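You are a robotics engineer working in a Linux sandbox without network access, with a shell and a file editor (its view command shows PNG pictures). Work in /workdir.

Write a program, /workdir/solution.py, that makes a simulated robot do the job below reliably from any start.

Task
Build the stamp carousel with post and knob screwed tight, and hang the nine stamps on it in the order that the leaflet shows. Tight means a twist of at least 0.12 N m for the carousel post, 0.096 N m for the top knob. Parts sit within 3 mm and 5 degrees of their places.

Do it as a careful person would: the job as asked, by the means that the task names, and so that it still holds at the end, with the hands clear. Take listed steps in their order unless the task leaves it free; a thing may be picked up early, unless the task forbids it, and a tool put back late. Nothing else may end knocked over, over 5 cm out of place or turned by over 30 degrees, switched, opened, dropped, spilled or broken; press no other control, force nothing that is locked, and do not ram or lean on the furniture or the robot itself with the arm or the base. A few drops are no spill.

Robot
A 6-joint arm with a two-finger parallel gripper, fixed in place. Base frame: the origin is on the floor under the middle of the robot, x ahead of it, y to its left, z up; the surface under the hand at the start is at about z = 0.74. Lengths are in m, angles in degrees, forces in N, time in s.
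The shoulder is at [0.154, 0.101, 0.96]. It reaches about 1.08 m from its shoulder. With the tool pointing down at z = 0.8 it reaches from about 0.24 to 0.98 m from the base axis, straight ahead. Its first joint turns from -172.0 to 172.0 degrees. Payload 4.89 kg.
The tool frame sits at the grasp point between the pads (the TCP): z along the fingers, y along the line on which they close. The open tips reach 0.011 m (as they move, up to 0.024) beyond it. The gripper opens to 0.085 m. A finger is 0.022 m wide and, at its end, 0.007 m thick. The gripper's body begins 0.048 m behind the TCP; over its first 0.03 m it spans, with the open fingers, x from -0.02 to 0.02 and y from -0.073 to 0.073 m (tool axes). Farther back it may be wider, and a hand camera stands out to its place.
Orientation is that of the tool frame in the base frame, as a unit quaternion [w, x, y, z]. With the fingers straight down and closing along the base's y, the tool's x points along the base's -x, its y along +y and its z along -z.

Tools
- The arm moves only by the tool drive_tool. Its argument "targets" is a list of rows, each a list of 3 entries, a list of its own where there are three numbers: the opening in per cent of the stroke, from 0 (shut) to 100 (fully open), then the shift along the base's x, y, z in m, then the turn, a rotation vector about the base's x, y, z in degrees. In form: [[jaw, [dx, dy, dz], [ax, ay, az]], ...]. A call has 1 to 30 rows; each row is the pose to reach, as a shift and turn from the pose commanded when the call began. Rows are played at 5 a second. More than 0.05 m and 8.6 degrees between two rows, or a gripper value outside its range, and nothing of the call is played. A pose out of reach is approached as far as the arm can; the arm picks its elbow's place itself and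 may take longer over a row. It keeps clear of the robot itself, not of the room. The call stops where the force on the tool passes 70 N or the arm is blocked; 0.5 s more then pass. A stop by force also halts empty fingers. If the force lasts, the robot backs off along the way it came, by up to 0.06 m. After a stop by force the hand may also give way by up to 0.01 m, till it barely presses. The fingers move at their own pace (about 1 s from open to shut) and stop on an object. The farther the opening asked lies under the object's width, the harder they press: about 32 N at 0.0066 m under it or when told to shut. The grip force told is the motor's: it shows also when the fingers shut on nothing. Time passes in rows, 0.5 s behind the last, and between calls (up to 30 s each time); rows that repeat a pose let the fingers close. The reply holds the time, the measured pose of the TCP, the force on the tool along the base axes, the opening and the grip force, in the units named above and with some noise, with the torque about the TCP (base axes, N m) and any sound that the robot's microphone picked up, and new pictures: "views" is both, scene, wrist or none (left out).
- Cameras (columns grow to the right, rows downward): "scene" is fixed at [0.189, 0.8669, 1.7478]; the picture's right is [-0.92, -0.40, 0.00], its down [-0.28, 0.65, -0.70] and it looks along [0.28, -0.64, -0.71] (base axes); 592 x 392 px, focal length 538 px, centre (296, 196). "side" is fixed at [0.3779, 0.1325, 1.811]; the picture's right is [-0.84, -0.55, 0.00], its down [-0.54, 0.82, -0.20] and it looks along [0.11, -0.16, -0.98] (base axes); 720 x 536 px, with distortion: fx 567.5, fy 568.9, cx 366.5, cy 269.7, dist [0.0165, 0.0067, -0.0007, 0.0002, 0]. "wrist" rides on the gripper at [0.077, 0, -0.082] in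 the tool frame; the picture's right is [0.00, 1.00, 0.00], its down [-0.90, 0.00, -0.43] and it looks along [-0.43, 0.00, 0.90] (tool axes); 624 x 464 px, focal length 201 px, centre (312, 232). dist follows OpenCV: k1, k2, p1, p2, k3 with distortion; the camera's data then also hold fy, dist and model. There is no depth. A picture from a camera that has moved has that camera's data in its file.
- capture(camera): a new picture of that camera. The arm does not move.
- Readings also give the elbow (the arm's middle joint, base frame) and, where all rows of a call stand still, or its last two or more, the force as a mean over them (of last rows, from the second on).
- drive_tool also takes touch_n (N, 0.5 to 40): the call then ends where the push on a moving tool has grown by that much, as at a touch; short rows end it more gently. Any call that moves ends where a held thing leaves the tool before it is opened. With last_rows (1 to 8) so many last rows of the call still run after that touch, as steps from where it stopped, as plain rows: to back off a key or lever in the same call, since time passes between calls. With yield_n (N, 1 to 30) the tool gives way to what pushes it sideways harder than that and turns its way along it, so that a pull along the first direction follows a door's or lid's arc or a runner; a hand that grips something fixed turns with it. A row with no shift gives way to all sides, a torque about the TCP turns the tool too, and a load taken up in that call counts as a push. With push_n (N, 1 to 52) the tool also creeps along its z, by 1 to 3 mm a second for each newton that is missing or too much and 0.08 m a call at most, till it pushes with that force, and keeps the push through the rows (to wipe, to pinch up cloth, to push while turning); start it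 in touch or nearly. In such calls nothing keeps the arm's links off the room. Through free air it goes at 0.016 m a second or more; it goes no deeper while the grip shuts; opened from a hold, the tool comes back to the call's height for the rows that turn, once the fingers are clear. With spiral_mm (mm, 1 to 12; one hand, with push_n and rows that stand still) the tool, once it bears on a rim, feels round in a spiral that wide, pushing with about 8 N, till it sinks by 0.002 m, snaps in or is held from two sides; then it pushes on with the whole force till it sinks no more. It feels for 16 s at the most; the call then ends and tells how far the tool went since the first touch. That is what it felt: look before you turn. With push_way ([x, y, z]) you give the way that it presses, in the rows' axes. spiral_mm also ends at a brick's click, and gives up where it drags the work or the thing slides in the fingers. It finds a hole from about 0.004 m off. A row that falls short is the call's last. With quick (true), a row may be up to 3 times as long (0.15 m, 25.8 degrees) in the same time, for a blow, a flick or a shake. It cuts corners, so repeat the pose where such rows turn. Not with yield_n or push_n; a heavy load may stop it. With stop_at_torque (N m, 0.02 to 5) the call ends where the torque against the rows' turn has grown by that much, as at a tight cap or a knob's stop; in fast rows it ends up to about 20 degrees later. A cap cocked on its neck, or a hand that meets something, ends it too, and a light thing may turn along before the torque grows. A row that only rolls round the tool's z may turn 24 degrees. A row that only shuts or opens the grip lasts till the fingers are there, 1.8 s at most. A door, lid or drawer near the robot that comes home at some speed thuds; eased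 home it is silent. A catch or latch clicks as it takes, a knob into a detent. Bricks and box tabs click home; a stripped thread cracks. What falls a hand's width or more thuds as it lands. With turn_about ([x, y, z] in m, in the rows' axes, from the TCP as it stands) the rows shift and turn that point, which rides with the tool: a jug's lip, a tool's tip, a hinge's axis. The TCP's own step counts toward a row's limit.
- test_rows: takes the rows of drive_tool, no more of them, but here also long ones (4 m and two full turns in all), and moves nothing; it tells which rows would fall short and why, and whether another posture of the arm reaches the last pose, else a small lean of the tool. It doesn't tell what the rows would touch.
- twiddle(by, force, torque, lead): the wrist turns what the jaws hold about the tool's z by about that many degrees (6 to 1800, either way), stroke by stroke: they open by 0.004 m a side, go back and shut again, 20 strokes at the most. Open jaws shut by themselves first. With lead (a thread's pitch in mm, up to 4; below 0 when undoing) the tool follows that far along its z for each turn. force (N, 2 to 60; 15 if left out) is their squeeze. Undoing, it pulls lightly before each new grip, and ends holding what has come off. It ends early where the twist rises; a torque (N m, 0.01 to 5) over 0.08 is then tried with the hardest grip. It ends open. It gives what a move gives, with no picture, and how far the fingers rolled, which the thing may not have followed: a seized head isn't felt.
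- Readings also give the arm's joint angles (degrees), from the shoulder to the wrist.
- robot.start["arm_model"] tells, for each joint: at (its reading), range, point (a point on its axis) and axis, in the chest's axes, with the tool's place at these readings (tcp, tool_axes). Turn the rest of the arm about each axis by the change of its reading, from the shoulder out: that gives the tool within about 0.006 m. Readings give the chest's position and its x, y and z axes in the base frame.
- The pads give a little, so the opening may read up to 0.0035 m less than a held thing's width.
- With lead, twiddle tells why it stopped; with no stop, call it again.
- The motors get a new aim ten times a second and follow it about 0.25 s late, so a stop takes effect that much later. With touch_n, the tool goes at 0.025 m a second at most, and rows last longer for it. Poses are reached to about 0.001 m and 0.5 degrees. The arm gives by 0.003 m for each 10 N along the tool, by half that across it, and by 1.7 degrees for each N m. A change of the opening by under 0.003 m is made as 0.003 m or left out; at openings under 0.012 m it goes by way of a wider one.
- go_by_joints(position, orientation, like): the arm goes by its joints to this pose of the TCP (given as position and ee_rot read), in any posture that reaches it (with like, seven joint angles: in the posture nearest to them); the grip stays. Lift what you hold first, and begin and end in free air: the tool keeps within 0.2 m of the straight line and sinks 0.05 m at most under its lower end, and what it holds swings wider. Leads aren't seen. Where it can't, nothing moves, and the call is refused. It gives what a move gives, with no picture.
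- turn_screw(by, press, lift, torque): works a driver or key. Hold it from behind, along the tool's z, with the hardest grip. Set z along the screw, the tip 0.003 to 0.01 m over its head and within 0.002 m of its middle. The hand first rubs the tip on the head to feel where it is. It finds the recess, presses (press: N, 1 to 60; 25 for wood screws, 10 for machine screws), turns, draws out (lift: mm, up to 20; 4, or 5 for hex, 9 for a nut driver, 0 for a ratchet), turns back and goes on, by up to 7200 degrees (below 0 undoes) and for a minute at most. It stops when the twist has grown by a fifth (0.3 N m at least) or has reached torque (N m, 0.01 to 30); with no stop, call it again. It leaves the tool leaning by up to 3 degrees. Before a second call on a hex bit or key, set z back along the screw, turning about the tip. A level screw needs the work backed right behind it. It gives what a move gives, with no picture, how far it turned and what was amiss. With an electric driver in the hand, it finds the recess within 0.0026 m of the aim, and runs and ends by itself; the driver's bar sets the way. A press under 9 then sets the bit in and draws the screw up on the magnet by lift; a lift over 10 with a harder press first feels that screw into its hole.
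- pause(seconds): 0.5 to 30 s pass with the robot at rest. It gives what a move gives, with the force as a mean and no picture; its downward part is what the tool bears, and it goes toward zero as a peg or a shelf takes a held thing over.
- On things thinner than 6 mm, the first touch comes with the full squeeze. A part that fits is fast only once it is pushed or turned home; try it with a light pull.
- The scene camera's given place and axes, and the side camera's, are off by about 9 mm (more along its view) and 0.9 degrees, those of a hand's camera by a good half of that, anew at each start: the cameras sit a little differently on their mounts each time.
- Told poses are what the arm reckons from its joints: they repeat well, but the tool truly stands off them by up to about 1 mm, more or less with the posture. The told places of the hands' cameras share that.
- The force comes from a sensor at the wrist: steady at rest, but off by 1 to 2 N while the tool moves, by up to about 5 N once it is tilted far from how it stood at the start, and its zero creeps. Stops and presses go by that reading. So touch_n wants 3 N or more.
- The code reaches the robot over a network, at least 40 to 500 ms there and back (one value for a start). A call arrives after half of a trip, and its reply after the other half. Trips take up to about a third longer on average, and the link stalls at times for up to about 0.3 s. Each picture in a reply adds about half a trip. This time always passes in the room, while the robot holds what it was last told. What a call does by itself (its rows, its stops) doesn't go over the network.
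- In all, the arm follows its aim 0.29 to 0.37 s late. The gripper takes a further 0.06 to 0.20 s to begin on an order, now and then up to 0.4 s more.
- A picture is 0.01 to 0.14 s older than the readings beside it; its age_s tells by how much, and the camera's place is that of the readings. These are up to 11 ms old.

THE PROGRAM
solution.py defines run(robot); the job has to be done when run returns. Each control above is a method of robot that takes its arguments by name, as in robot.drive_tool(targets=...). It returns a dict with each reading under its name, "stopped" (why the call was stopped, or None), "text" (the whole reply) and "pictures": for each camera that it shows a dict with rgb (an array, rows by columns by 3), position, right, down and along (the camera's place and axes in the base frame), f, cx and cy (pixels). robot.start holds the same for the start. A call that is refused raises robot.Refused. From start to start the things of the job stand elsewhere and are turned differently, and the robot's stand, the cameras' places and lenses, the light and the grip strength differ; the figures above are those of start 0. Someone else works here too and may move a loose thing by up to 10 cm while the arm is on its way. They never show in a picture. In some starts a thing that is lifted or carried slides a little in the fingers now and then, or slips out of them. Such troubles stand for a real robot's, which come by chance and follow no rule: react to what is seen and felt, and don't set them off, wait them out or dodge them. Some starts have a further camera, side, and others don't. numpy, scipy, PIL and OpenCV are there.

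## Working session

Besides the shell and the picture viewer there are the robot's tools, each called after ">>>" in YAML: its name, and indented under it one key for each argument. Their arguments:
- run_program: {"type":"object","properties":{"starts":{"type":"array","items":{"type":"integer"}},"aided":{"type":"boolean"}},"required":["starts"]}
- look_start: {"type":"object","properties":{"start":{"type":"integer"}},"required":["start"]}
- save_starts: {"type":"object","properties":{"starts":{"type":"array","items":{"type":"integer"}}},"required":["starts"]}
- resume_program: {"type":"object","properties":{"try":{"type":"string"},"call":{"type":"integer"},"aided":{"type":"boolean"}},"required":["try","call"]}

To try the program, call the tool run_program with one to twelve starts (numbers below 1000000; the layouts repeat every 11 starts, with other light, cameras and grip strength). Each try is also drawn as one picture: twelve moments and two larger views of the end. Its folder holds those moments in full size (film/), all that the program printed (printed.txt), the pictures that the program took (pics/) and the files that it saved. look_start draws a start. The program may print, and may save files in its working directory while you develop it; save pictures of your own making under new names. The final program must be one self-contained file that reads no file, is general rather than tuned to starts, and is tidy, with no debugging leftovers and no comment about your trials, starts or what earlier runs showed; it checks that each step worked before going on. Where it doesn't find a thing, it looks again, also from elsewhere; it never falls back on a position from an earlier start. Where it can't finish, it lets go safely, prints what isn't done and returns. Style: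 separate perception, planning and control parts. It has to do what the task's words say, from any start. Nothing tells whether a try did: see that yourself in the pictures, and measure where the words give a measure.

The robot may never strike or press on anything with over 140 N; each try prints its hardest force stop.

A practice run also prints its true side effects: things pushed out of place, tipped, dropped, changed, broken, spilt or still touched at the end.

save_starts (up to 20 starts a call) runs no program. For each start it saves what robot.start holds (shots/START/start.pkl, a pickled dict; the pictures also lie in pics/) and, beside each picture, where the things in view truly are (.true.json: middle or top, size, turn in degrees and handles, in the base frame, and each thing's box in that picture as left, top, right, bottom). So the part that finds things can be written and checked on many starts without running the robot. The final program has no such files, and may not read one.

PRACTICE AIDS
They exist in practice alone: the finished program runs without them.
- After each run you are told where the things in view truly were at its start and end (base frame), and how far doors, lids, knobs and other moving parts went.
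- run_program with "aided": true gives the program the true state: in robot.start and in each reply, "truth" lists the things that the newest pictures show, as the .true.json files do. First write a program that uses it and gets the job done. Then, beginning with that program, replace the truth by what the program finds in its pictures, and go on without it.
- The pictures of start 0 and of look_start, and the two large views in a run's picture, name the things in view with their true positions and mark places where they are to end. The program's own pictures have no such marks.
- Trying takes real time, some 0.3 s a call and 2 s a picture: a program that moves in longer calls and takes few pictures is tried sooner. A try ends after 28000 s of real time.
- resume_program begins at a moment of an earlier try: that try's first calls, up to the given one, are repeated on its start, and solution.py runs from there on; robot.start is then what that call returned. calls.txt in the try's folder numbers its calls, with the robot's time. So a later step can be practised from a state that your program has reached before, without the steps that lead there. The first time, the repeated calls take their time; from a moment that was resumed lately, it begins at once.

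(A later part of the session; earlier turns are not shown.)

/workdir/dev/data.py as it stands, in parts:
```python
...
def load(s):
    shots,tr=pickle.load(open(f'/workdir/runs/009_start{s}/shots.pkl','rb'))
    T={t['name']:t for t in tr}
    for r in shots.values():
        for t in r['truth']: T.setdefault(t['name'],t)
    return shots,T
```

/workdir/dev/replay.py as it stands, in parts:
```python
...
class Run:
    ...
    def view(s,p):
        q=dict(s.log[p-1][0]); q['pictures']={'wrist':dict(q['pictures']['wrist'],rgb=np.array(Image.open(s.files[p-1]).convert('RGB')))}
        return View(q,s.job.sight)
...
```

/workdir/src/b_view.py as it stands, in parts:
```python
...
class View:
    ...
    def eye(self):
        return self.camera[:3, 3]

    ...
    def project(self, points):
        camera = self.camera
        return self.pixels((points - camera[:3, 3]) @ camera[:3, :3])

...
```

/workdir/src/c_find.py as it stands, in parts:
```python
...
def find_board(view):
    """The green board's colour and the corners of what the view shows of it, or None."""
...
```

```bash
cd /workdir; sed -n 330,610p src/f_job.py
```

```text
    # ---- Mounting ----

    def fixed_parts(self):
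        return [part for part in self.parts if not part.loose]

    def slip_on(self, entry, seat):
        """Lowers the load over the stud or rod, whose top is at `entry`, until it rests at `seat`."""
        arm, load, shape = self.arm, self.arm.load, self.arm.load.part.shape

        def hands(height, yaws):
            return holding(load.grip, self.axis + height * UP, yaws)

        def lined_up(near_yaw):
            if not isinstance(shape, Disc):
                return near_yaw
            spin = bearing((hand_frame(hands(0, [near_yaw])[0]) @ load.grip)[:3, 0])
            return near_yaw + wrap(self.scene.bench.front - spin, shape.slot_pitch)

        for _ in range(3):
            yaws = np.unique([round(lined_up(yaw), 1) for yaw in YAWS])
            ways = list(zip(hands(entry + 0.018, yaws), hands(seat, yaws)))
            gaps = [self.planner.delivery_gap(way, load, self.fixed_parts()) for way in ways]
            above, _ = best_of(ways, gaps, (np.abs(yaws - arm.hand[3]) + np.abs(yaws)) / 120)
            self.travel(above)
            view = self.check_grip()
            if shape is not POST or not self.scene.follow_carousel([view], least=2 * MM):
                break
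        yaw = lined_up(above[3])
        start, seated = hands(entry + 0.010, [yaw])[0], hands(seat, [yaw])[0]
        if self.planner.gap([start, seated], load.width, load, self.fixed_parts()) < 0:
            raise Trouble("it has shifted too far in the fingers")
        arm.trim(start)
        for width in (2 * MM, 3 * MM, 4 * MM, None):
            seated = hands(seat, [yaw])[0]
            if not arm.feel(shifted(arm.hand, (seated[2] - 6 * MM - arm.hand[2]) * UP)):
                raise Trouble("it finds no seat")
            if arm.hand[2] > seated[2] + 1.8 * MM:
                self.check_grip()
            if arm.load_pose[2, 3] < self.axis[2] + seat + 1.8 * MM:
                return
            if width:
                arm.wriggle_down(width)
        raise Trouble("it does not go down")

    def leave_at(self, part, pose):
        """Lets a mounted part go and checks that it sits at that pose."""
        part.pose, part.loose = pose, False
        views = [self.let_go()]
        self.follow_discs(views)
        if is_small(self.misplacement(views, part)):
            return
        views = self.look_over()
        if not part.loose:
            shift = self.misplacement(views, part)
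            if is_small(shift):
                return
            self.reopen(part, shift)
        raise Trouble("it is not seen in its place")

    def seat(self, height):
        return frame(self.axis + height * UP, self.scene.bench.front)

    def screw_on(self, part, thread):
        """Sets a part on its thread and turns it until that gets hard, with the hand true over the axis."""
        arm, (height, bite, width) = self.arm, part.shape.grips[0]

        def over_axis(yaw):
            return np.array([*(self.axis + (thread.seat + height - bite + finger_tip(width)) * UP), yaw, 0])

        if part.loose:
            self.fetch(part)
            self.slip_on(thread.entry, thread.seat + thread.travel)
            arm.wrench(self.axis, 45, thread.torque)
            part.pose, part.loose = self.seat(thread.seat), False
            arm.set_opening(width + 12 * MM)
        else:
            self.travel(drawn_back(over_axis(0), self.axis[2]), width + 12 * MM)
        for _ in range(8):
            arm.trim(over_axis(0))
            stop, twist = arm.twiddle(540, thread.lead_mm, thread.torque)
            if stop:
                break
        self.let_go()
        if "nothing" in stop:
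            self.reopen(part, None)
        if twist < thread.least_torque:
            raise Trouble(f"its thread does not draw tight: {stop or 'it turns on and on'}")

    def check_screwed_down(self, part):
        shift = self.misplacement(self.look_over(), part)
        if shift is not None and shift[2] > 3 * MM:
            raise Trouble("it is not screwed right down")

    def mount_post(self, post):
        self.clear_away(lambda part: part is not post and room(part, self.axis[None] + ring(0.03, 0.04)) < 0.02)
        self.screw_on(post, POST_THREAD)
        self.tighten_post()
        self.check_screwed_down(post)

    def tighten_post(self):
        """The thin rod slips in the fingers, so the last turn is made on the thick sleeve."""
        arm, point, swing = self.arm, self.axis + (POST_SEAT + 0.051) * UP, 24.0

        def on_sleeve(yaw):
            hand = np.array([*point, yaw, 38.0])
            return shifted(hand, -12 * MM * hand_frame(hand)[:3, 2])

        ways = [[drawn_back(on_sleeve(yaw), self.axis[2]), on_sleeve(yaw), on_sleeve(yaw - swing),
                 drawn_back(on_sleeve(yaw - swing), self.axis[2])] for yaw in YAWS]
        gaps = [self.planner.gap(way, 0.04, near=[self.post]) for way in ways]
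        hover, start, _, _ = best_of(ways, gaps, np.abs(YAWS - swing / 2) / 60)
        self.travel(hover, 0.04)
        arm.trim(hover)
        tight = False
        for _ in range(3):
            if tight or arm.feel(start, 5.0, 5 * MM):
                break
            tight = arm.set_opening(0) > 18 * MM and arm.tighten(point, swing) > POST_THREAD.torque
            arm.set_opening(0.04)
        arm.move([drawn_back(arm.hand, self.axis[2])], 0.02)
        if not tight:
            raise Trouble("it is not tight")

    def mount_large_disc(self, disc):
        def under_the_disc(part):
            radii = length((apply(part.pose, part.shape.skin) - self.axis)[:, :2])
            return not isinstance(part.shape, Disc) and radii.min() < CLEAR_RADIUS

        self.clear_away(under_the_disc)
        self.fetch(disc, pitch=-32, then_yaw=-90)
        self.slip_on(POST_TOP, LARGE_DISC_SEAT)
        self.leave_at(disc, self.seat(LARGE_DISC_SEAT))

    def mount_spacer(self, spacer):
        self.fetch(spacer)
        self.slip_on(POST_TOP, SPACER_SEAT)
        self.leave_at(spacer, self.seat(SPACER_SEAT))

    def mount_small_disc(self, disc):
        self.fetch(disc)
        self.slip_on(POST_TOP, SMALL_DISC_SEAT)
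        self.leave_at(disc, self.seat(SMALL_DISC_SEAT))

    def mount_knob(self, knob):
        self.screw_on(knob, KNOB_THREAD)
        self.check_screwed_down(knob)

    def disc_of(self, stamp):
        return self.large_disc if stamp.colour in LOWER_STAMPS else self.small_disc

    def keyhole(self, stamp):
        """Where a stamp's bottom is when it hangs, and the way out of its keyhole."""
        disc = self.disc_of(stamp)
        outwards = heading(bearing(disc.pose[:3, 0]) + self.keyholes[disc][stamp.colour] * disc.shape.slot_pitch)
        return disc.pose[:3, 3] + disc.shape.slot_radius * outwards + (Disc.PLATE - STAMP_HANG) * UP, outwards

    def pitch_over(self, disc):
        """The pitch at which the hand gets at the heads of a disc's stamps."""
        return 30 if disc is self.large_disc and not self.small_disc.loose else 0

    def hang(self, stamp):
        """Slides a stamp's neck in through its slot and lowers its head into the keyhole."""
        arm, disc = self.arm, self.disc_of(stamp)
        seat, outwards = self.keyhole(stamp)
        raised = seat + 11.5 * MM * UP - 0.5 * MM * outwards
        outside = raised + 0.045 * outwards
        lane = np.linspace(outside, raised, 5)
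        facing = bearing(outwards) - 180
        self.clear_away(lambda part: part is not stamp and room(part, lane, STAMP.radius) < 8 * MM)
        self.fetch(stamp, self.pitch_over(disc), wrap(facing))
        load = arm.load
        yaws = facing + np.add.outer([-360, -180, 0, 180, 360], [-20, -10, 0, 10, 20]).ravel()
        ways = list(zip(*(holding(load.grip, spot, yaws) for spot in (outside, raised, seat))))
        gaps = [self.planner.delivery_gap(way, load, self.fixed_parts()) for way in ways]
        costs = np.abs(wrap(yaws - facing, 180)) / 15 + np.abs(yaws - arm.hand[3]) / 180
        yaw = best_of(yaws, gaps, costs)
        self.travel(holding(load.grip, outside, [yaw])[0])
        self.check_grip()
        before, inside, seated = (holding(load.grip, spot, [yaw])[0] for spot in (outside, raised, seat))
        if self.planner.gap([before, inside, seated], load.width, load, self.fixed_parts()) < 2 * MM:
            raise Trouble("it has shifted too far in the fingers")
        arm.trim(before)
        if arm.feel(inside, 4.0, 3 * MM) and length(arm.hand[:3] - inside[:3]) > 2 * MM:
            arm.move([before], 0.01)
            raise Trouble("it does not go into its slot")
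        arm.feel(shifted(seated, -2 * MM * UP), 3.0, 2 * MM)
        if self.is_turned(disc, 1.2 * MM):
            self.turn_back(disc, seat)
        self.leave_at(stamp, frame(self.keyhole(stamp)[0]))

    def turn_back(self, disc, seat):
        """Draws a disc that has turned back, by the stamp that the hand holds at that seat in it."""
        start, turn = self.arm.hand, self.turn_of(disc)
        for angle in np.linspace(0, -turn, 2 + int(abs(turn) / 8))[1:]:
            if self.arm.feel(shifted(start, apply(about(self.axis, angle), seat[None])[0] - seat), 4.0, 2 * MM):
                break
        reached = seat + self.arm.hand[:3] - start[:3]
        motion = about(self.axis, bearing(reached - self.axis) - bearing(seat - self.axis))
        for part in [disc, *self.hung_on(disc)]:
            part.pose = motion @ part.pose

    def true_up(self, disc):
        """Takes hold of one of the stamps that hang in a disc, to turn the disc back."""
        pitches = np.array([1, 1.4]) * self.pitch_over(disc)
        grasps = [grasp for stamp in self.hung_on(disc) for grasp in self.planner.grasps(stamp, pitches, [0])[:1]]
        if not grasps:
            raise Trouble("it has turned, and there is no room to turn it back")
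        grasp = min(grasps, key=lambda grasp: abs(grasp.hand[3]))
        stamp, hover = grasp.load.part, drawn_back(grasp.hand, self.axis[2])
        self.travel(hover, grasp.opening)
        self.arm.trim(hover)
        self.take(replace(grasp, hand=shifted(grasp.hand, 2 * MM * UP)))
        self.turn_back(disc, self.keyhole(stamp)[0])
        self.leave_at(stamp, frame(self.keyhole(stamp)[0]))
        self.done.add(stamp)

    # ---- The whole ----

    def free_the_hand(self):
        """Sets down what the hand holds: upright if it can, else as it is held, else on what is right below."""
        arm = self.arm
        for lean in (0, None, None):
            if arm.load and (lean is None or not arm.load.rough):
                with reporting("While setting down"):
                    self.set_down(lean)
        if arm.load:
            with reporting("While lowering"):
                arm.feel(shifted(arm.hand, (self.axis[2] + 0.025 - arm.hand[2]) * UP))
        if arm.load or arm.reply["width"] < 0.03:
            arm.set_opening(max(arm.reply["width"] + RELEASE, 0.04))

    def recover(self, part):
        """Frees the hand and takes stock after a part's step has failed."""
        self.scene.upset = True
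        self.free_the_hand()
        with reporting("While looking round"):
            views = self.look_over()
            if part.loose and part.pose is not None:
                views += self.look_across(part.middle)
                self.scene.follow(part, views, np.inf)
            self.sightings = {part: self.look_round(views)}

    def next_step(self):
        """The first step that is still to be done; a part of the stack that is missing ends the work."""
        for part, step in self.steps:
            if part not in self.done and self.tries[part] < TRIES:
                return part, self.true_up if part in self.keyholes and self.hung_on(part) else step
            if part not in self.done and part.loose and part.shape is not STAMP:
                break
        return None

    def build(self):
        while self.next_step():
            part, step = self.next_step()
            self.tries[part] += 1
            with reporting(part.name):
                step(part)
                self.done.add(part)
            if part not in self.done:
                self.recover(part)
            if not self.next_step():
                self.look_over()

    def withdraw(self):
        if self.scene:
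            self.free_the_hand()
            self.travel(np.array([*(self.axis + (-0.15, 0, 0.3)), 0, 0]), lowest=LOOK_HEIGHT)


def run(robot):
    job = Job(robot)
    for stage in ((job.survey, job.build), (job.withdraw,)):
        with reporting("Stopped"):
            for action in stage:
                action()
    left = [part.name for part, _ in job.steps if part not in job.done]
    print(f"Not done: {', '.join(left)}." if left else "The carousel is built and all nine stamps hang on it.")
```

```bash
cd /workdir; sed -n 283,297p src/c_find.py; cat dev/replay.py; cat dev/debug.py | head -120; grep -n "class Edge" -A22 src/a_model.py
```

```text
        return [(*look, part.shape, part.pose) for part, seen in zip(parts, looks) for look in seen]

    spread = [*free, free[2]] + [8 * MM, 8 * MM, 2] * len(parts)
    fitted, support = fit_edges(arrange, np.zeros(len(spread)), spread, (12, 9, 6, 4, 2.5, 1.5, 1.5))
    arrange(fitted)
    return height + fitted[6], support


def corners_of(edges):
    """Where each of the board's edges meets the next."""
    normals = np.array([edge.pose[:2, 0] for edge in edges])
    offsets = np.array([edge.pose[:2, 0] @ edge.pose[:2, 3] for edge in edges])
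    return np.array([np.linalg.solve(normals[[k - 1, k]], offsets[[k - 1, k]]) for k in range(4)])


exec(open('/workdir/dev/load.py').read())
import os,json
class Run:
    def __init__(s,name):
        s.dir=glob.glob(f'/workdir/runs/{name}*')[0] if not os.path.isdir(f'/workdir/runs/{name}') else f'/workdir/runs/{name}'
        s.log,mount,col,bench,s.start=pickle.load(open(s.dir+'/log.pkl','rb'))
        s.files=sorted((f for f in glob.glob(s.dir+'/pics/*wrist*') if f.endswith(('.png','.jpg'))),key=lambda f:int(os.path.basename(f).split('_')[0]))
        s.files=s.files[len(s.files)-len(s.log):]
        class R: start=s.start; Refused=Exception
        j=s.job=Job(R); j.sight.mount=mount; j.sight.palette=Palette(col)
        if bench:
            b=Bench.__new__(Bench); b.front=180.0; b.__dict__.update(bench); s.bench=b
            s.at(len(s.log))
            j.scene=Scene(b,j.parts); j.planner=Planner(j.reach,b,j.parts)
        s.P={p.name.replace(' stamp',''):p for p in j.parts}
    def view(s,p):
        q=dict(s.log[p-1][0]); q['pictures']={'wrist':dict(q['pictures']['wrist'],rgb=np.array(Image.open(s.files[p-1]).convert('RGB')))}
        return View(q,s.job.sight)
    def truth(s,p): return {t['name']:t for t in s.log[p-1][0].get('truth',[])}
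    def at(s,p):
        j=s.job; q,parts,load=s.log[p-1]; j.arm.reply=q
        for name,pose,loose in parts:
            if name not in [x.name for x in j.parts]: j.parts.append(Part('peg',PEG,'wood'))
            x=[x for x in j.parts if x.name==name][0]; x.pose=None if pose is None else pose.copy(); x.loose=loose
        j.arm.load=None
        if load:
            x=[x for x in j.parts if x.name==load[0]][0]; j.arm.load=Load(x,load[1].copy(),x.shape.grips[0,2])
        return j
    def err(s,p,part,pose):
        t=s.truth(p).get(tname(part.name))
        if pose is None: return 'None'
        m=pose[:3,3]+pose[:3,2]*part.shape.height/2
        return f"{m.round(4).tolist()} lean {lean_of(pose):.0f}"+(f" ERR {((m-t['centre'])*1e3).round(1).tolist()} tilt {t['tilt']}" if t else '')


# ---- dev instrumentation ----
import pickle, traceback, time as _time
_LOG=[]; _S={}
_TN={'foot':'carousel foot','post':'carousel post','large disc':'large slotted disc','small disc':'small slotted disc','spacer':'spacer tube','knob':'top knob'}
_LF=open('log.txt','w')
def _p(*a):
    j=_S.get('job'); print('%6.1f c%d p%d'%(j.arm.reply['t'] if j else 0,_S.get('n',0),_S.get('pic',0)),*a,file=_LF,flush=True)
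def _truth(name):
    t=_S.get('truth',{}).get(_TN.get(name,name.split()[0]+' wooden stamp')); return t
def _err(part,pose):
    t=_truth(part.name)
    if pose is None: return 'None'+(f" true {t['centre']} {t['tilt']}" if t else '')
    m=pose[:3,3]+pose[:3,2]*part.shape.height/2
    return f"{m.round(4).tolist()} lean {lean_of(pose):.1f}"+(f" spin {wrap(bearing(pose[:3,0])-180,part.shape.slot_pitch):.1f}" if isinstance(part.shape,Disc) else '')+(f" ERR {((m-t['centre'])*1e3).round(1).tolist()} tilt {t['tilt']} yaw {t['yaw']}" if t else '')
def _wrap(cls,name,after=None,before=None):
    f=cls[name] if isinstance(cls,dict) else getattr(cls,name)
    def g(*a,**k):
        b=before(*a,**k) if before else None
        t0=_time.process_time(); r=f(*a,**k); dt=_time.process_time()-t0
        if after: after(r,*a,**k)
        if dt>8 and name in('route','restaging','grasps','find'): _p('slow',name,round(dt,1))
        return r
    if isinstance(cls,dict): cls[name]=g
    else: setattr(cls,name,g)
_call0=Arm._call
def _call(self,control,**k):
    old=self.reply; held=self.load.part.name if self.load else None
    try: return _call0(self,control,**k)
    finally:
        r=self.reply; _S['n']=_S.get('n',0)+1
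        if r is not old:
            if r.get('pictures'):
                _S['pic']=_S.get('pic',0)+1
                _S['truth']={t['name']:t for t in r.get('truth',[])}
                q={a:b for a,b in r.items() if a not in('pictures','text')}; q['pictures']={'wrist':{a:b for a,b in r['pictures']['wrist'].items() if a!='rgb'}}
                j=_S['job']; _LOG.append((q,[(p.name,None if p.pose is None else p.pose.copy(),p.loose) for p in j.parts],self.load and (self.load.part.name,self.load.grip.copy())))
            extra=[l for l in r['text'].split('\n') if any(w in l for w in('sound','thud','click','crack','heard'))]
            if r['stopped'] or control=='twiddle' or extra or 'spiral_mm' in k: _p('  ',control,held,r['position'],r['ft_force'],r['width'],(r['stopped'] or '')[:60],r.get('fingers rolled',''),extra,r['text'].split('\n')[-1][:200] if 'spiral_mm' in k else '')
Arm._call=_call
_wrap(Scene,'_search',lambda r,*a:_S.update(best='%.2f'%r[1]))
_wrap(Scene,'find',lambda r,s,part,v,*a:(r is not None or not a) and _p(' find',part.name,len(v),_S['best'],_err(part,r)))
def _grip(r,v,part,e):
    d=r[0]; th=lambda g:np.degrees(np.arctan2(g[0,2],g[2,2])); h=part.shape.grips[0,0]; pt=lambda g:g[:3,3]+h*g[:3,2]
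    _p(' grip',part.name,'%.2f'%r[1],'d',((pt(d)-pt(e))*1e3).round(1).tolist(),'th %.1f'%wrap(th(d)-th(e)),'w',v.opening,_err(part,v.tool@d))
_wrap(globals(),'fit_grip',_grip)
_wrap(globals(),'calibrate',lambda r,s,*a:_p('calibrate',np.round(r,4),(s.mount[:3,3]*1e3).round(2),Rotation.from_matrix(s.mount[:3,:3]).as_rotvec(degrees=True).round(2),_err(a[1][0],a[1][0].pose)))
_wrap(Scene,'measure',lambda r,s,v,part,st:_p(' measure',part.name,len(v),'%.2f'%r[1],(r[0]*1e3).round(1).tolist(),_err(part,part.pose)))
_wrap(Scene,'follow_carousel',lambda r,s,v,**k:_p(' carousel',len(v),r,_err(s.parts[0],s.parts[0].pose)))
_wrap(Scene,'follow',lambda r,s,part,v,*a:_p(' follow',part.name,len(v),r,_S.get('best'),_err(part,part.pose)))
_wrap(Scene,'follow_turn',lambda r,s,v,d,st:_p(' turn',d.name,len(st),'%.1f'%wrap(bearing(d.pose[:3,0])-180),_truth(d.name) and 'true %.0f'%wrap(_truth(d.name)['yaw']+90,d.shape.slot_pitch)))
_wrap(Job,'take',lambda r,s,g:_p(' took',g.load.part.name,g.hand.round(3).tolist(),'ROUGH'*g.load.rough,'off',((s.arm.hand-g.hand)[:3]*1e3).round(1).tolist(),s.arm.reply['width'],s.arm.reply['ft_force']))
_wrap(Job,'set_down',before=lambda s,lean:_p(' set_down',s.arm.load.part.name,lean))
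for _n in('mount_post','mount_large_disc','mount_small_disc','mount_spacer','mount_knob','hang','true_up'): _wrap(Job,_n,before=lambda s,part:_p('==',part.name))
@contextlib.contextmanager
def reporting(title):
    try: yield
    except Exception as t:
        print(f"{title}: {t}.")
        _p('RECOVER',title,'Trouble:',t,[f.name for f in traceback.extract_tb(t.__traceback__) if f.name!='g'][2:])
        if not isinstance(t,Trouble): _p('CRASH',traceback.format_exc()); print('CRASH')
_wrap(Job,'look_round',before=lambda s,*a:_p('LOOK_ROUND',[p.name for p in s.scene.lost()]))
_wrap(Job,'slip_on',lambda r,s,e,seat,**k:_p(' seated',((s.arm.load_pose[:3,3]-s.axis-seat*UP)*1e3).round(1).tolist(),s.arm.hand.round(3).tolist()))
_wrap(Arm,'tighten',lambda r,s,*a:_p(' tighten %.2f'%r,s.hand.round(3).tolist()))
_wrap(Arm,'twist',lambda r,s,*a:_p('  twist %.3f yaw %.1f'%(r,s.hand[3])))
for _n in('route','restaging','grasps'): _wrap(Planner,_n)
_wrap(Job,'__init__',lambda r,s,robot:_S.update(job=s))
_run0=run
def run(robot):
    try: _run0(robot)
    except Exception:
        _p(traceback.format_exc()); print(traceback.format_exc()[-700:])
    finally:
        j=_S['job']; _p('END')
        pickle.dump((_LOG,j.sight.mount,j.sight.palette and j.sight.palette.board_colour,j.scene and j.scene.bench.__dict__,{k:v for k,v in robot.start.items() if k!='pictures'}),open('log.pkl','wb'))
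225:class Edge:
226-    """A straight edge of the board along its frame's y, with the board on the side of -x."""
227-
228-    sections = ()
229-    height = 0.0
230-
231-    def __init__(self, half_length):
232-        self.points = np.outer(np.arange(0.02 - half_length, half_length - 0.02, 5 * MM), [0, 1, 0])
233-
234-    def outline(self, eye):
235-        points = self.points if eye[0] < 0 else self.points[:0]
236-        return points, np.tile(unit(np.array([eye[2], 0, -eye[0]])), (len(points), 1))
237-
238-
239-FOOT = Shape([(60, 0), (60, 11), (50, 14), (40, 17), (30, 20), (4, 22), (4, 30)])
240-PEG = Shape([(4, 0), (4, 10)])
241-POST = Shape([(11, 0), (11, 60), (5, 60), (5, 170), (3, 170), (3, 178)],
242-             grips=[(151, 23, 10), (48, 9, 22)], rests=(0, 90), perches=(72, 80, 86, 92, 98), seams=[(11, 60, 300)])
243-LARGE_DISC = Disc(85, 5)
244-SMALL_DISC = Disc(61, 4)
245-SPACER = Shape([(11.5, 0), (11.5, 70)], grips=[(54, 11.5, 24)], rests=(0, 90))
246-KNOB = Shape([(9, 0), (9, 9), (15, 13), (15, 22), (11.5, 26)], grips=[(17.5, 9, 30)], rests=(0, 66, 180),
247-             seams=[(11.5, 26, 140)])
```

```bash
cd /workdir; cat src/b_view.py
```

```text
# ======================================================================================
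# Perception
# ======================================================================================

OUT_OF_SIGHT = 9.0
CLEAR_EDGE = 12.0
BOARD_COLOUR = (62, 96, 82)
# Name: tints in the light that gives BOARD_COLOUR, darkest and brightest shade, gloss.
COLOURS = {
    "board": ([BOARD_COLOUR], 0.5, 1.4, 0),
    "wood": ([(154, 133, 106), (135, 103, 66)], 0.45, 1.4, 0),
    "black": ([(50, 52, 55), (14, 24, 20)], 0.05, 1.6, 0),
    "white": ([(173, 172, 174), (160, 172, 190)], 0.55, 2.4, 0),
    "red": ([(150, 38, 36)], 0.35, 1.4, 40),
    "orange": ([(171, 90, 24)], 0.45, 1.4, 30),
    "yellow": ([(176, 148, 26)], 0.45, 1.4, 30),
    "green": ([(40, 107, 54)], 0.4, 1.4, 24),
    "teal": ([(26, 113, 116)], 0.4, 1.4, 30),
    "blue": ([(38, 76, 148)], 0.35, 1.4, 40),
    "purple": ([(91, 54, 130)], 0.35, 1.4, 36),
    "pink": ([(165, 98, 128)], 0.45, 1.4, 24),
}
LABELS = {name: label for label, name in enumerate(COLOURS)}


class Palette:
    """Names each pixel's colour, with the work board as the reference for light and cast."""

    STEP = 4

    def __init__(self, board_colour):
        self.board_colour = board_colour
        gain = board_colour / BOARD_COLOUR
        swatches, labels = [], []
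        for name, (tints, darkest, brightest, gloss) in COLOURS.items():
            for tint, shade, shine in itertools.product(
                    tints, np.geomspace(darkest, brightest, 40), np.linspace(0, gloss, 1 + gloss // 10)):
                swatch = np.minimum((np.array(tint) * shade + shine) * gain, 255)
                if name == "white" or swatch.min() < 222:
                    swatches.append(swatch)
                    labels.append(LABELS[name])
        levels = np.sqrt(np.arange(self.STEP / 2, 256, self.STEP))
        cube = np.stack(np.meshgrid(levels, levels, levels, indexing="ij"), -1)
        _, nearest = cKDTree(np.sqrt(swatches)).query(cube, distance_upper_bound=1.5)
        self.table = np.array(labels + [len(COLOURS)], np.uint8)[nearest]

    def labels(self, image):
        cells = np.clip(image, 0, 255).astype(int) // self.STEP
        return self.table[cells[..., 0], cells[..., 1], cells[..., 2]]


@dataclass
class Sight:
    """What has been learnt about the camera: how it sits on its mount, and its colours."""
    mount: np.ndarray
    palette: Palette = None


class View:
    """A wrist picture with the frame of the camera that took it."""

    def __init__(self, reply, sight):
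        picture = reply["pictures"]["wrist"]
        self.sight = sight
        self.focal = np.array([picture["f"], picture.get("fy") or picture["f"]])
        self.centre = np.array([picture["cx"], picture["cy"]]) - 0.5
        rgb = np.ascontiguousarray(picture["rgb"])
        if picture.get("dist") is not None:
            lens = np.array([[self.focal[0], 0, self.centre[0]], [0, self.focal[1], self.centre[1]], [0, 0, 1]])
            rgb = cv2.undistort(rgb, lens, np.array(picture["dist"], float))
        self.image = cv2.GaussianBlur(rgb.astype(np.float32), (0, 0), 0.7)
        self.told = np.eye(4)
        axes = np.stack([picture["right"], picture["down"], picture["along"]], 1)
        self.told[:3, :3] = Rotation.from_matrix(axes).as_matrix()
        self.told[:3, 3] = picture["position"]
        self.tool = tool_frame(reply)
        self.opening = float(np.clip(reply["width"], 0, STROKE))
        self._share = None, None

    @property
    def camera(self):
        return self.told @ self.sight.mount

    @property
    def eye(self):
        return self.camera[:3, 3]

    def slopes(self):
        """For each pixel, the products of the colour's changes along columns and rows."""
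        rows, columns = np.gradient(self.image, axis=(0, 1))
        return np.stack([(a * b).sum(2) for a, b in ((columns, columns), (columns, rows), (rows, rows))], -1)

    def labels(self):
        return self.sight.palette.labels(self.image)

    def weight(self, points):
        """How much the picture counts at these points: less, the farther off they are."""
        return np.minimum(0.3 / length(points - self.eye), 1) ** 2

    def pixels(self, points):
        """Pixels of points given in the camera's frame."""
        return self.centre + self.focal * points[..., :2] / np.maximum(points[..., 2:], 0.01)

    def project(self, points):
        camera = self.camera
        return self.pixels((points - camera[:3, 3]) @ camera[:3, :3])

    def share(self, colour):
        """For each pixel, how surely it has that colour.

        Steel shows grey where it lies. Where it stands it mirrors the table, and is merely unlike its surroundings.
        """
        if colour != self._share[0]:
            if colour == "mirror":
                grey, window = self.image.mean(2), np.ones((21, 21), np.uint8)
                dip, bump = (cv2.morphologyEx(grey, kind, window) for kind in (cv2.MORPH_BLACKHAT, cv2.MORPH_TOPHAT))
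                share = np.clip(np.maximum(dip, bump) / grey.clip(20) * 6 - 0.4, 0, 1)
            elif colour == "steel":
                share = (self.labels == LABELS["white"]) + 0.55 * (self.labels == LABELS["black"])
            else:
                share = self.labels == LABELS[colour]
            self._share = colour, cv2.GaussianBlur(share.astype(np.float32), (0, 0), 1.0)
        return self._share[1]

    def blank(self):
        return np.zeros(self.image.shape[:2], np.float32)

    def paint(self, canvas, points, value):
        hull = cv2.convexHull(np.round(self.project(points.reshape(-1, 3)) * 16).astype(np.int32))
        cv2.fillConvexPoly(canvas, hull, float(value), shift=4)

    def silhouette(self, shape, pose):
        canvas = self.blank()
        for i in shape.sections:
            self.paint(canvas, apply(pose, shape.rings[i:i + 2]), 1)
        return canvas

    def cover(self, parts=()):
        """For each pixel, the height below which the hand or one of the parts hides things."""
        canvas = self.blank()
        pieces = [apply(part.pose, part.shape.rings[i:i + 2]) for part in parts for i in part.shape.sections]
        camera = self.camera
        for piece in sorted(pieces, key=lambda points: points[..., 2].max()):
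            if ((piece - camera[:3, 3]) @ camera[:3, 2]).min() > 0.01:
                self.paint(canvas, piece, piece[..., 2].max())
        for block in hand_blocks(self.opening):
            self.paint(canvas, apply(self.tool, block), OUT_OF_SIGHT)
        canvas[[0, 1, -2, -1]] = canvas[:, [0, 1, -2, -1]] = OUT_OF_SIGHT
        return cv2.dilate(canvas, np.ones((3, 3)))

    def steps(self, pixels, normals, reach):
        """Offsets along each normal, and how sharply the colour changes at each."""
        offsets = np.arange(-reach - 1.0, reach + 1.1, 0.5)
        line = (pixels[:, None] + offsets[:, None] * normals[:, None]).astype(np.float32)
        colours = cv2.remap(self.image, line[..., 0], line[..., 1], cv2.INTER_CUBIC)
        return offsets[1:-1], length(colours[:, 2:] - colours[:, :-2])

    def nearest_edges(self, pixels, normals, reach):
        """Offset of the clearest edge near each pixel along its normal, and the edge's strength."""
        offsets, steps = self.steps(pixels, normals, reach)
        left, here, right = steps[:, :-2], steps[:, 1:-1], steps[:, 2:]
        offsets = offsets[1:-1]
        peaks = np.where((here >= left) & (here > right), here, 0)
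        pick = np.arange(len(pixels)), np.argmax(np.minimum(peaks, 30) / (1 + (offsets / reach) ** 2), 1)
        bend = np.minimum(left[pick] - 2 * here[pick] + right[pick], -1e-6)
        return offsets[pick[1]] + 0.25 * np.clip((left[pick] - right[pick]) / bend, -2, 2), peaks[pick]


def tool_frame(reply):
    w, x, y, z = reply["ee_rot"]
    return rigid(reply["position"], Rotation.from_quat([x, y, z, w]).as_rotvec(degrees=True))


def sample(image, pixels):
    columns = np.clip(np.round(pixels[..., 0]), 0, image.shape[1] - 1).astype(int)
    rows = np.clip(np.round(pixels[..., 1]), 0, image.shape[0] - 1).astype(int)
    return image[rows, columns]


def visible_outline(view, shape, pose, cover):
    """The shape's unhidden edge points in its own frame, their pixels and their normals."""
    eye = apply(invert(pose), view.eye[None])[0]
    points, outward = shape.outline(eye)
    if type(shape) is Shape:
        pixels, normals = edge_pixels(view, pose, points, outward)
        outer = sample(view.silhouette(shape, pose), pixels + 2 * normals) == 0
        points, outward = (np.vstack([a[outer], b]) for a, b in zip((points, outward), shape.inner_edges(eye)))
    pixels, normals = edge_pixels(view, pose, points, outward)
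    hidden_below = np.maximum(sample(cover, pixels - 1.5 * normals), sample(cover, pixels + 1.5 * normals))
    free = hidden_below < apply(pose, points)[:, 2] + 4 * MM
    return points[free], pixels[free], normals[free]


def edge_pixels(view, pose, points, outward):
    """Pixels of edge points and the edges' normals in the picture."""
    seen = invert(view.camera) @ pose
    points, outward = apply(seen, points), outward @ seen[:3, :3].T
    return view.pixels(points), unit(outward[:, :2])


def edge_match(view, cover, shape, poses, way=(0, 1)):
    """For poses that differ little, how well the outline lies on edges, above all those across a way in the picture."""
    points, _, normals = visible_outline(view, shape, poses[len(poses) // 2], cover)
    across = normals[:, [0, 0, 1]] * normals[:, [0, 1, 1]] * [1, 2, 1]
    steps = np.sqrt(np.abs((sample(view.slopes, view.project(apply(poses, points))) * across).sum(-1)))
    weights = 0.2 + (normals @ way) ** 2
    return 2 * (steps / (steps + CLEAR_EDGE)) @ weights / (weights.sum() + 3)


def fit_edges(arrange, start, spread, reaches):
    """Adjusts parameters until the outlines that they give lie on the pictures' edges.

    arrange(parameters) lists (view, cover, shape, pose). Returns the parameters and the share
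    of the outlines that found an edge.
    """
    start, spread = np.array(start, float), np.array(spread, float)
    scaled, support = np.zeros(len(start)), 0.0
    for reach in reaches:
        matches = []
        for view, cover, shape, pose in arrange(start + scaled * spread):
            points, pixels, normals = visible_outline(view, shape, pose, cover)
            offsets, strengths = view.nearest_edges(pixels, normals, reach) if len(points) else np.zeros((2, 0))
            weights = np.clip(strengths / CLEAR_EDGE - 0.3, 0, 1)
            matches.append((points, pixels + offsets[:, None] * normals, normals, weights))

        def misses(trial):
            return np.concatenate([
                ((view.project(apply(pose, points)) - found) * normals).sum(1)
                for (view, _, _, pose), (points, found, normals, _) in zip(arrange(start + trial * spread), matches)])

        weights = np.concatenate([match[3] for match in matches])
        if weights.sum() < 8:
            return start, 0.0
        miss = misses(scaled)
        slopes = np.stack([(misses(scaled + 0.01 * step) - miss) / 0.01 for step in np.eye(len(start))], 1)
        change = np.zeros(len(start))
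        for _ in range(8):
            trust = weights / (1 + ((miss + slopes @ change) / (0.25 * reach)) ** 2)
            normal_matrix = slopes.T @ (trust[:, None] * slopes) + np.eye(len(start))
            change = -np.linalg.solve(normal_matrix, slopes.T @ (trust * miss) + scaled)
        scaled = scaled + change
        support = np.mean(weights * (np.abs(miss + slopes @ change) < 1.0))
    return start + scaled * spread, support
```

```bash
cd /workdir; cat > dev/fr.py <<'EOF'
import glob,pickle,numpy as np,sys
for d in sorted(glob.glob('/workdir/runs/0[12]*')):
    try: log,mount,col,bench,start=pickle.load(open(d+'/log.pkl','rb'))
    except Exception as e: continue
    if not bench: continue
    b=bench['board']; print(d[-11:], '%.2f'%np.degrees(np.arctan2(b[1,0],b[0,0])), bench['half'].round(4), bench['centre'].round(4), end=' | ')
    print()
EOF
python3 dev/fr.py | awk '{a=$2<0?-$2:$2; if (a>0.25) print}' ; python3 dev/fr.py | wc -l; python3 dev/fr.py | tail -12
```

```text
013_start32 -0.53 [0.154  0.3691] [ 0.7871 -0.077   0.7454] | 
019_start38 2.19 [0.154  0.3718] [ 0.636  -0.0276  0.7462] | 
026_start54 0.31 [0.1542 0.3693] [ 0.7858 -0.0788  0.7456] | 
026_start60 -0.29 [0.155  0.3693] [ 0.637  -0.025   0.7458] | 
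026_start63 -0.28 [0.1543 0.3486] [ 0.7378 -0.05    0.7455] | 
028_start71 3.32 [0.1549 0.3778] [ 0.636  -0.0227  0.746 ] | 
72
027_start70 -0.03 [0.1543 0.3486] [0.6369 0.0531 0.7458] | 
028_start71 3.32 [0.1549 0.3778] [ 0.636  -0.0227  0.746 ] | 
028_start72 -0.10 [0.1546 0.3488] [ 0.736  -0.0473  0.7455] | 
028_start73 -0.04 [0.1543 0.3487] [0.7371 0.0506 0.7459] | 
028_start74 -0.13 [0.1544 0.3482] [ 0.737  -0.048   0.7456] | 
028_start75 -0.09 [0.154  0.3487] [ 0.7364 -0.05    0.7464] | 
028_start76 -0.06 [0.1544 0.3488] [ 0.7861 -0.0973  0.7454] | 
028_start77 0.04 [0.1544 0.3486] [0.5878 0.0028 0.746 ] | 
028_start78 -0.16 [0.1546 0.3485] [ 0.6871 -0.0977  0.746 ] | 
028_start79 -0.07 [0.1547 0.3488] [ 0.6366 -0.0964  0.7454] | 
028_start80 0.13 [0.1544 0.3489] [ 0.7368 -0.0482  0.746 ] | 
028_start81 0.09 [0.1545 0.3493] [0.6389 0.0519 0.7456] | 
```

```bash
cd /workdir; cat dev/load.py; cat > dev/fb.py <<'EOF'
exec(open('/workdir/dev/replay.py').read())
ims=[]
for n in ('028_start71','026_start54'):
    r=Run(n); r.job.sight.mount=np.eye(4)
    for p in (1,):
        v=r.view(p); b=find_board(v); print(n,p,b[1].round(3).tolist())
        im=v.image.copy().astype(np.uint8)
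        px=v.project(np.c_[b[1],np.full(4,.746)]).astype(np.int32); cv2.polylines(im,[px],True,(255,0,0),1)
        ims.append(im)
Image.fromarray(np.hstack(ims)).save('viz/a.png')
EOF
python3 dev/fb.py
```

```text
import sys,pickle,time,glob; sys.path.insert(0,'/workdir/dev')
from PIL import Image
for f in sorted(glob.glob('/workdir/src/[a-z]_*.py')): exec(compile(open(f).read(),f,'exec'))
def draw(v,ps,sc=4,crop=None):
    im=cv2.resize(v.image.clip(0,255).astype('u1'),None,fx=sc,fy=sc,interpolation=cv2.INTER_CUBIC)
    for p in ps:
        pts,px,n=visible_outline(v,p.shape,p.pose,v.cover([q for q in ps if q is not p]))
        for q in px: cv2.circle(im,tuple(np.round((q+0.5)*sc-0.5).astype(int).tolist()),1 if sc>2 else 0,(255,0,255),-1)
    if crop: im=im[crop[1]*sc:crop[3]*sc,crop[0]*sc:crop[2]*sc]
    return im
def sheet(ims,cols,out='/workdir/viz/a.png'):
    h=max(i.shape[0] for i in ims); w=max(i.shape[1] for i in ims)
    ims=[np.pad(i,((0,h-i.shape[0]),(0,w-i.shape[1]),(0,0))) for i in ims]
    while len(ims)%cols: ims.append(np.zeros_like(ims[0]))
    Image.fromarray(np.vstack([np.hstack(ims[k:k+cols]) for k in range(0,len(ims),cols)])).save(out)
TN={'foot':'carousel foot','post':'carousel post','large disc':'large slotted disc','small disc':'small slotted disc','spacer':'spacer tube','knob':'top knob'}
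def tname(n): return TN.get(n,n.split()[0]+' wooden stamp')
028_start71 1 [[0.477, 0.347], [0.484, -0.41], [0.798, -0.407], [0.791, 0.35]]
026_start54 1 [[0.632, 0.248], [0.632, -0.436], [0.936, -0.436], [0.936, 0.248]]
```

View /workdir/viz/a.png

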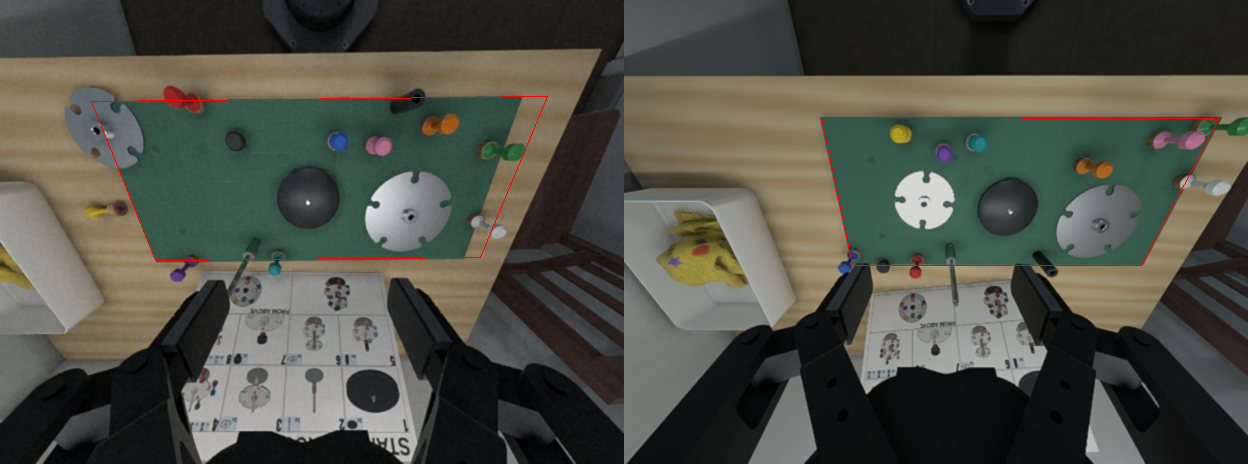

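```bash
cd /workdir; ls runs/028_start81 runs/028_start81/film; grep -n "carousel \|== \|RECOVER\|twiddle\|tighten\|seated" runs/028_start81/log.txt | cut -c1-200 | head -60
```

```text
runs/028_start81:
calls.txt
film
film.png
log.pkl
log.txt
pics
printed.txt
solution.py

runs/028_start81/film:
00_0s.png
01_26s.png
02_64s.png
03_102s.png
04_247s.png
05_308s.png
06_382s.png
07_476s.png
08_596s.png
09_817s.png
10_1049s.png
11_1291s.png
17:  45.1 c19 p9 == post
21:  82.6 c28 p11  carousel 1 False [0.6487, 0.0518, 0.7606] lean 0.0 ERR [1.7, -0.2, -0.4] tilt 0 yaw -90.0
23:  88.0 c31 p11  seated [1.1, 1.4, 0.0] [0.648, 0.052, 0.925, -135.078, -0.829]
24: 147.0 c38 p11    twiddle None [0.6476, 0.0517, 0.9181] [-0.3, 0.0, 0.1] 0.0155  540.0 [] 
25: 190.6 c42 p11    twiddle None [0.6473, 0.0515, 0.919] [-0.5, -0.1, -0.5] 0.0155  540.0 [] 
26: 232.9 c46 p11    twiddle None [0.6472, 0.0516, 0.9191] [-0.4, -0.2, -0.7] 0.0155 the twist at the wrist rose to the torque asked for 342.0 [] 
35: 258.5 c59 p12  tighten 0.30 [0.641, 0.051, 0.828, 1.776, 37.956]
36: 287.5 c70 p16  carousel 4 True [0.6489, 0.0517, 0.7606] lean 0.0 ERR [1.9, -0.3, -0.4] tilt 0 yaw -90.0
38: 287.5 c70 p16 == large disc
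55: 396.3 c116 p24  seated [-0.2, 0.3, 1.1] [0.644, 0.048, 0.859, -124.391, -31.885]
58: 401.2 c119 p25 == blue stamp
64: 441.1 c137 p28 == green stamp
70: 481.1 c155 p31 == yellow stamp
76: 528.8 c174 p34 == orange stamp
82: 571.7 c192 p37 == red stamp
88: 603.3 c205 p40 == spacer
93: 635.4 c216 p42  seated [-0.2, 0.0, -1.2] [0.649, 0.052, 0.914, 0.115, -0.688]
96: 640.3 c219 p43 == small disc
104: 695.4 c236 p46  seated [-0.6, 1.0, 1.0] [0.648, 0.052, 0.946, -30.852, 0.331]
108: 700.3 c239 p47 == knob
133: 858.1 c288 p57  seated [-5.7, 1.1, 1.2] [0.645, 0.05, 0.977, -58.707, -3.26]
134: 916.8 c294 p57    twiddle None [0.6432, 0.0521, 0.97] [-1.3, 0.6, -0.5] 0.0439  540.0 [] 
135: 962.9 c298 p57    twiddle None [0.6433, 0.0521, 0.9685] [-1.1, 0.5, -0.2] 0.0439  540.0 [] 
136:1007.0 c301 p57    twiddle None [0.6434, 0.0522, 0.9699] [-1.2, 0.7, -0.3] 0.0439  540.0 [] 
137:1048.8 c303 p57    twiddle None [0.6435, 0.0521, 0.9696] [-1.3, 0.6, -0.6] 0.0439 the twist at the wrist rose to the torque asked for 471.0 [] 
138:1074.3 c314 p62  carousel 4 True [0.645, 0.0523, 0.7606] lean 0.0 ERR [2.0, -0.7, -0.4] tilt 0 yaw -85.0
147:1074.3 c314 p62 == large disc
152:1102.3 c325 p63 == white stamp
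159:1140.7 c341 p66 == teal stamp
166:1181.4 c359 p69 == purple stamp
173:1222.7 c377 p72 == pink stamp
181:1282.2 c401 p79  carousel 4 True [0.6449, 0.0517, 0.7606] lean 0.0 ERR [1.9, -1.3, -0.4] tilt 0 yaw -85.0
```

```bash
cd /workdir; sed -n 104,152p runs/028_start81/log.txt | cut -c1-230; sed -n 236,292p runs/028_start81/calls.txt | cut -c1-200
```

```text
 695.4 c236 p46  seated [-0.6, 1.0, 1.0] [0.648, 0.052, 0.946, -30.852, 0.331]
 700.3 c239 p47  turn large disc 5 -0.7 true 0
 700.3 c239 p47  turn small disc 0 -0.9 true -1
 700.3 c239 p47  measure small disc 1 1.47 [-0.2, 0.4, 1.1] [0.6489, 0.0517, 0.9276] lean 0.0 spin -0.9 ERR [1.9, -1.3, -0.4] tilt 0 yaw -91.0
 700.3 c239 p47 == knob
 705.6 c241 p48  follow knob 1 True 1.86 [0.7825, -0.321, 0.7527] lean 65.1 ERR [1.5, -1.0, -0.3] tilt 66 yaw 66.0
 717.2 c246 p48  took knob [0.783, -0.325, 0.769, -87.404, 0.0]  off [0.5, 0.1, -0.1] 0.0292 [-0.6, 0.9, 0.1]
 717.2 c246 p48  set_down knob None
 727.8 c249 p48    drive_tool knob [0.6991, -0.2622, 0.7749] [-0.7, 0.6, 0.7] 0.0292 stopped in row 9: the force on the tool changed by as much a  [] 
 732.9 c252 p49  follow knob 1 True 1.74 [0.7004, -0.2576, 0.7588] lean 64.9 ERR [1.4, -0.6, -0.2] tilt 66 yaw 64.0
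 737.4 c254 p50  follow knob 1 True 1.91 [0.6999, -0.2581, 0.7588] lean 64.9 ERR [0.9, -1.1, -0.2] tilt 66 yaw 64.0
 749.8 c259 p50  took knob [0.7, -0.268, 0.774, -90.111, -24.475]  off [-0.9, -0.6, 0.8] 0.0292 [-0.9, -0.2, 1.2]
 749.8 c259 p50  set_down knob 0
 755.8 c261 p51  grip knob 0.97 d [-0.6, 0.5, 2.0] th 0.2 w 0.0292 [0.7007, -0.2738, 0.8419] lean 0.3 ERR [1.7, -1.8, -1.1] tilt 1 yaw 109.0
 764.1 c264 p51    drive_tool knob [0.6926, -0.2638, 0.7752] [-0.4, 1.2, 0.5] 0.0292 stopped in row 9: the force on the tool changed by as much a  [] 
 769.4 c267 p52  follow knob 1 True 1.96 [0.6987, -0.2723, 0.7586] lean 0.0 ERR [1.7, -1.3, -0.4] tilt 0 yaw 109.0
 774.0 c269 p53  follow knob 1 True 1.83 [0.6984, -0.2721, 0.7586] lean 0.0 ERR [1.4, -1.1, -0.4] tilt 0 yaw 109.0
 782.3 c272 p53  took knob [0.698, -0.272, 0.777, -60.0, -0.0]  off [0.3, -0.3, 0.1] 0.0292 [-0.9, 0.9, -0.1]
 791.8 c275 p54  grip knob 0.84 d [2.2, 0.6, -1.5] th -2.8 w 0.0292 [0.6482, 0.0533, 0.9785] lean 2.9 ERR [0.2, 0.3, 1.5] tilt 0 yaw 109.0
 798.0 c279 p54    drive_tool knob [0.6497, 0.0483, 0.9782] [-1.8, 0.9, 0.5] 0.0292 stopped in row 4: the force on the tool changed by as much a  [] 
 799.0 c280 p55  grip knob 0.85 d [-1.3, 0.1, 1.4] th 3.7 w 0.0292 [0.6491, 0.0508, 0.9598] lean 4.2 ERR [1.1, -0.2, -0.2] tilt 7 yaw 110.0
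 816.7 c281 p55    drive_tool knob [0.6503, 0.0481, 0.9781] [-6.4, 4.1, 6.9] 0.0292   [] chest axes: [[1.0, 0.0, 0.0003], [0.0, 1.0, -0.0001], [-0.0003, 0.0001, 1.0]]
 817.9 c282 p55    drive_tool knob [0.6502, 0.0482, 0.9782] [-4.5, 3.1, 0.3] 0.0292 stopped in row 2: the force on the tool changed by as much a  [] 
 819.0 c283 p56  grip knob 0.84 d [-0.2, 0.1, 0.1] th -0.3 w 0.0292 [0.6499, 0.0503, 0.9597] lean 4.1 ERR [0.9, -0.7, -0.3] tilt 7 yaw 109.0
 836.7 c284 p56    drive_tool knob [0.6483, 0.0484, 0.9783] [3.4, 0.9, 4.4] 0.0292   [] chest axes: [[1.0, 0.0, 0.0], [0.0, 1.0, 0.0], [0.0, 0.0, 1.0]]
 837.9 c285 p56    drive_tool knob [0.6485, 0.0487, 0.9783] [3.6, 0.2, -1.2] 0.0292 stopped in row 2: the force on the tool changed by as much a  [] 
 839.0 c286 p57  grip knob 0.86 d [0.6, -0.1, -0.0] th -0.2 w 0.0292 [0.6466, 0.0516, 0.9601] lean 3.3 ERR [0.6, 0.6, 0.1] tilt 6 yaw 109.0
 856.9 c287 p57    drive_tool knob [0.6455, 0.0493, 0.9775] [-6.9, -0.2, 3.7] 0.0292   [] chest axes: [[1.0, 0.0, 0.0003], [0.0, 1.0, 0.0], [-0.0003, 0.0, 1.0]]
 858.1 c288 p57    drive_tool knob [0.6447, 0.0495, 0.9773] [-6.5, -0.2, 0.2] 0.0292 stopped in row 2: the force on the tool changed by as much a  [] 
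 858.1 c288 p57  seated [-5.7, 1.1, 1.2] [0.645, 0.05, 0.977, -58.707, -3.26]
 916.8 c294 p57    twiddle None [0.6432, 0.0521, 0.97] [-1.3, 0.6, -0.5] 0.0439  540.0 [] 
 962.9 c298 p57    twiddle None [0.6433, 0.0521, 0.9685] [-1.1, 0.5, -0.2] 0.0439  540.0 [] 
1007.0 c301 p57    twiddle None [0.6434, 0.0522, 0.9699] [-1.2, 0.7, -0.3] 0.0439  540.0 [] 
1048.8 c303 p57    twiddle None [0.6435, 0.0521, 0.9696] [-1.3, 0.6, -0.6] 0.0439 the twist at the wrist rose to the torque asked for 471.0 [] 
1074.3 c314 p62  carousel 4 True [0.645, 0.0523, 0.7606] lean 0.0 ERR [2.0, -0.7, -0.4] tilt 0 yaw -85.0
1074.3 c314 p62  turn large disc 5 5.3 true 5
1074.3 c314 p62  turn small disc 0 4.9 true 5
1074.3 c314 p62  measure blue stamp 4 1.61 [0.1, 0.1, -0.5] [0.6173, 0.1165, 0.8186] lean 0.0 ERR [1.3, -0.5, -0.4] tilt 0 yaw -11.0
1074.3 c314 p62  measure green stamp 4 1.83 [0.2, 0.0, -0.2] [0.6976, 0.0985, 0.8186] lean 0.0 ERR [1.6, -0.5, -0.4] tilt 0 yaw -153.0
1074.3 c314 p62  measure yellow stamp 4 1.93 [0.0, -0.2, -0.7] [0.7053, 0.0166, 0.8186] lean 0.0 ERR [1.3, -0.4, -0.4] tilt 0 yaw 167.0
1074.3 c314 p62  measure orange stamp 4 1.53 [0.1, 0.0, -0.8] [0.6297, -0.016, 0.8186] lean 0.0 ERR [1.7, -0.0, -0.4] tilt 0 yaw -148.0
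1074.3 c314 p62  measure red stamp 4 1.96 [0.2, -0.0, -1.3] [0.5753, 0.0458, 0.8186] lean 0.0 ERR [1.3, -0.2, -0.4] tilt 0 yaw 174.0
1074.3 c314 p62  measure knob 4 1.78 [-0.4, 0.0, 1.1] [0.645, 0.0523, 0.9511] lean 0.0 ERR [2.0, -0.7, -0.9] tilt 0 yaw 116.0
1074.3 c314 p62 == large disc
1095.5 c321 p62  took red stamp [0.568, 0.046, 0.857, 0.0, 30.0]  off [-0.2, -0.4, 0.3] 0.0248 [-1.3, 0.3, 1.8]
1102.3 c325 p63  turn large disc 5 0.0 true 0
1102.3 c325 p63  turn small disc 0 0.4 true 0
1102.3 c325 p63  measure red stamp 1 1.96 [-0.0, -0.4, -0.5] [0.575, 0.0523, 0.8186] lean 0.0 ERR [2.0, 0.3, -0.4] tilt 0 yaw 176.0
1102.3 c325 p63 == white stamp
236 695.4 s drive_tool
237 697.2 s drive_tool
238 699.3 s drive_tool
239 700.3 s drive_tool
240 704.6 s drive_tool
241 705.6 s drive_tool
242 707.5 s drive_tool
243 708.9 s drive_tool
244 710.4 s drive_tool
245 715.2 s drive_tool
246 717.2 s drive_tool
247 721.1 s drive_tool
248 725.1 s drive_tool
249 727.8 s drive_tool
250 729.6 s drive_tool
251 731.9 s drive_tool
252 732.9 s drive_tool
253 736.3 s drive_tool
254 737.4 s drive_tool
255 739.7 s drive_tool
256 741.1 s drive_tool
257 742.6 s drive_tool
258 747.6 s drive_tool
259 749.8 s drive_tool
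260 754.7 s drive_tool
261 755.8 s drive_tool
262 757.6 s drive_tool
263 761.6 s drive_tool
264 764.1 s drive_tool
265 765.9 s drive_tool
266 768.4 s drive_tool
267 769.4 s drive_tool
268 772.9 s drive_tool
269 774.0 s drive_tool
270 775.9 s drive_tool
271 780.3 s drive_tool
272 782.3 s drive_tool
273 787.6 s drive_tool
274 790.7 s drive_tool
275 791.8 s drive_tool
276 793.5 s drive_tool
277 795.0 s drive_tool
278 796.4 s drive_tool
279 798.0 s drive_tool
280 799.0 s drive_tool
281 816.7 s drive_tool
282 817.9 s drive_tool
283 819.0 s drive_tool
284 836.7 s drive_tool
285 837.9 s drive_tool
286 839.0 s drive_tool
287 856.9 s drive_tool
288 858.1 s drive_tool
289 864.9 s drive_tool
290 867.8 s drive_tool
291 871.8 s drive_tool
292 873.2 s drive_tool
```

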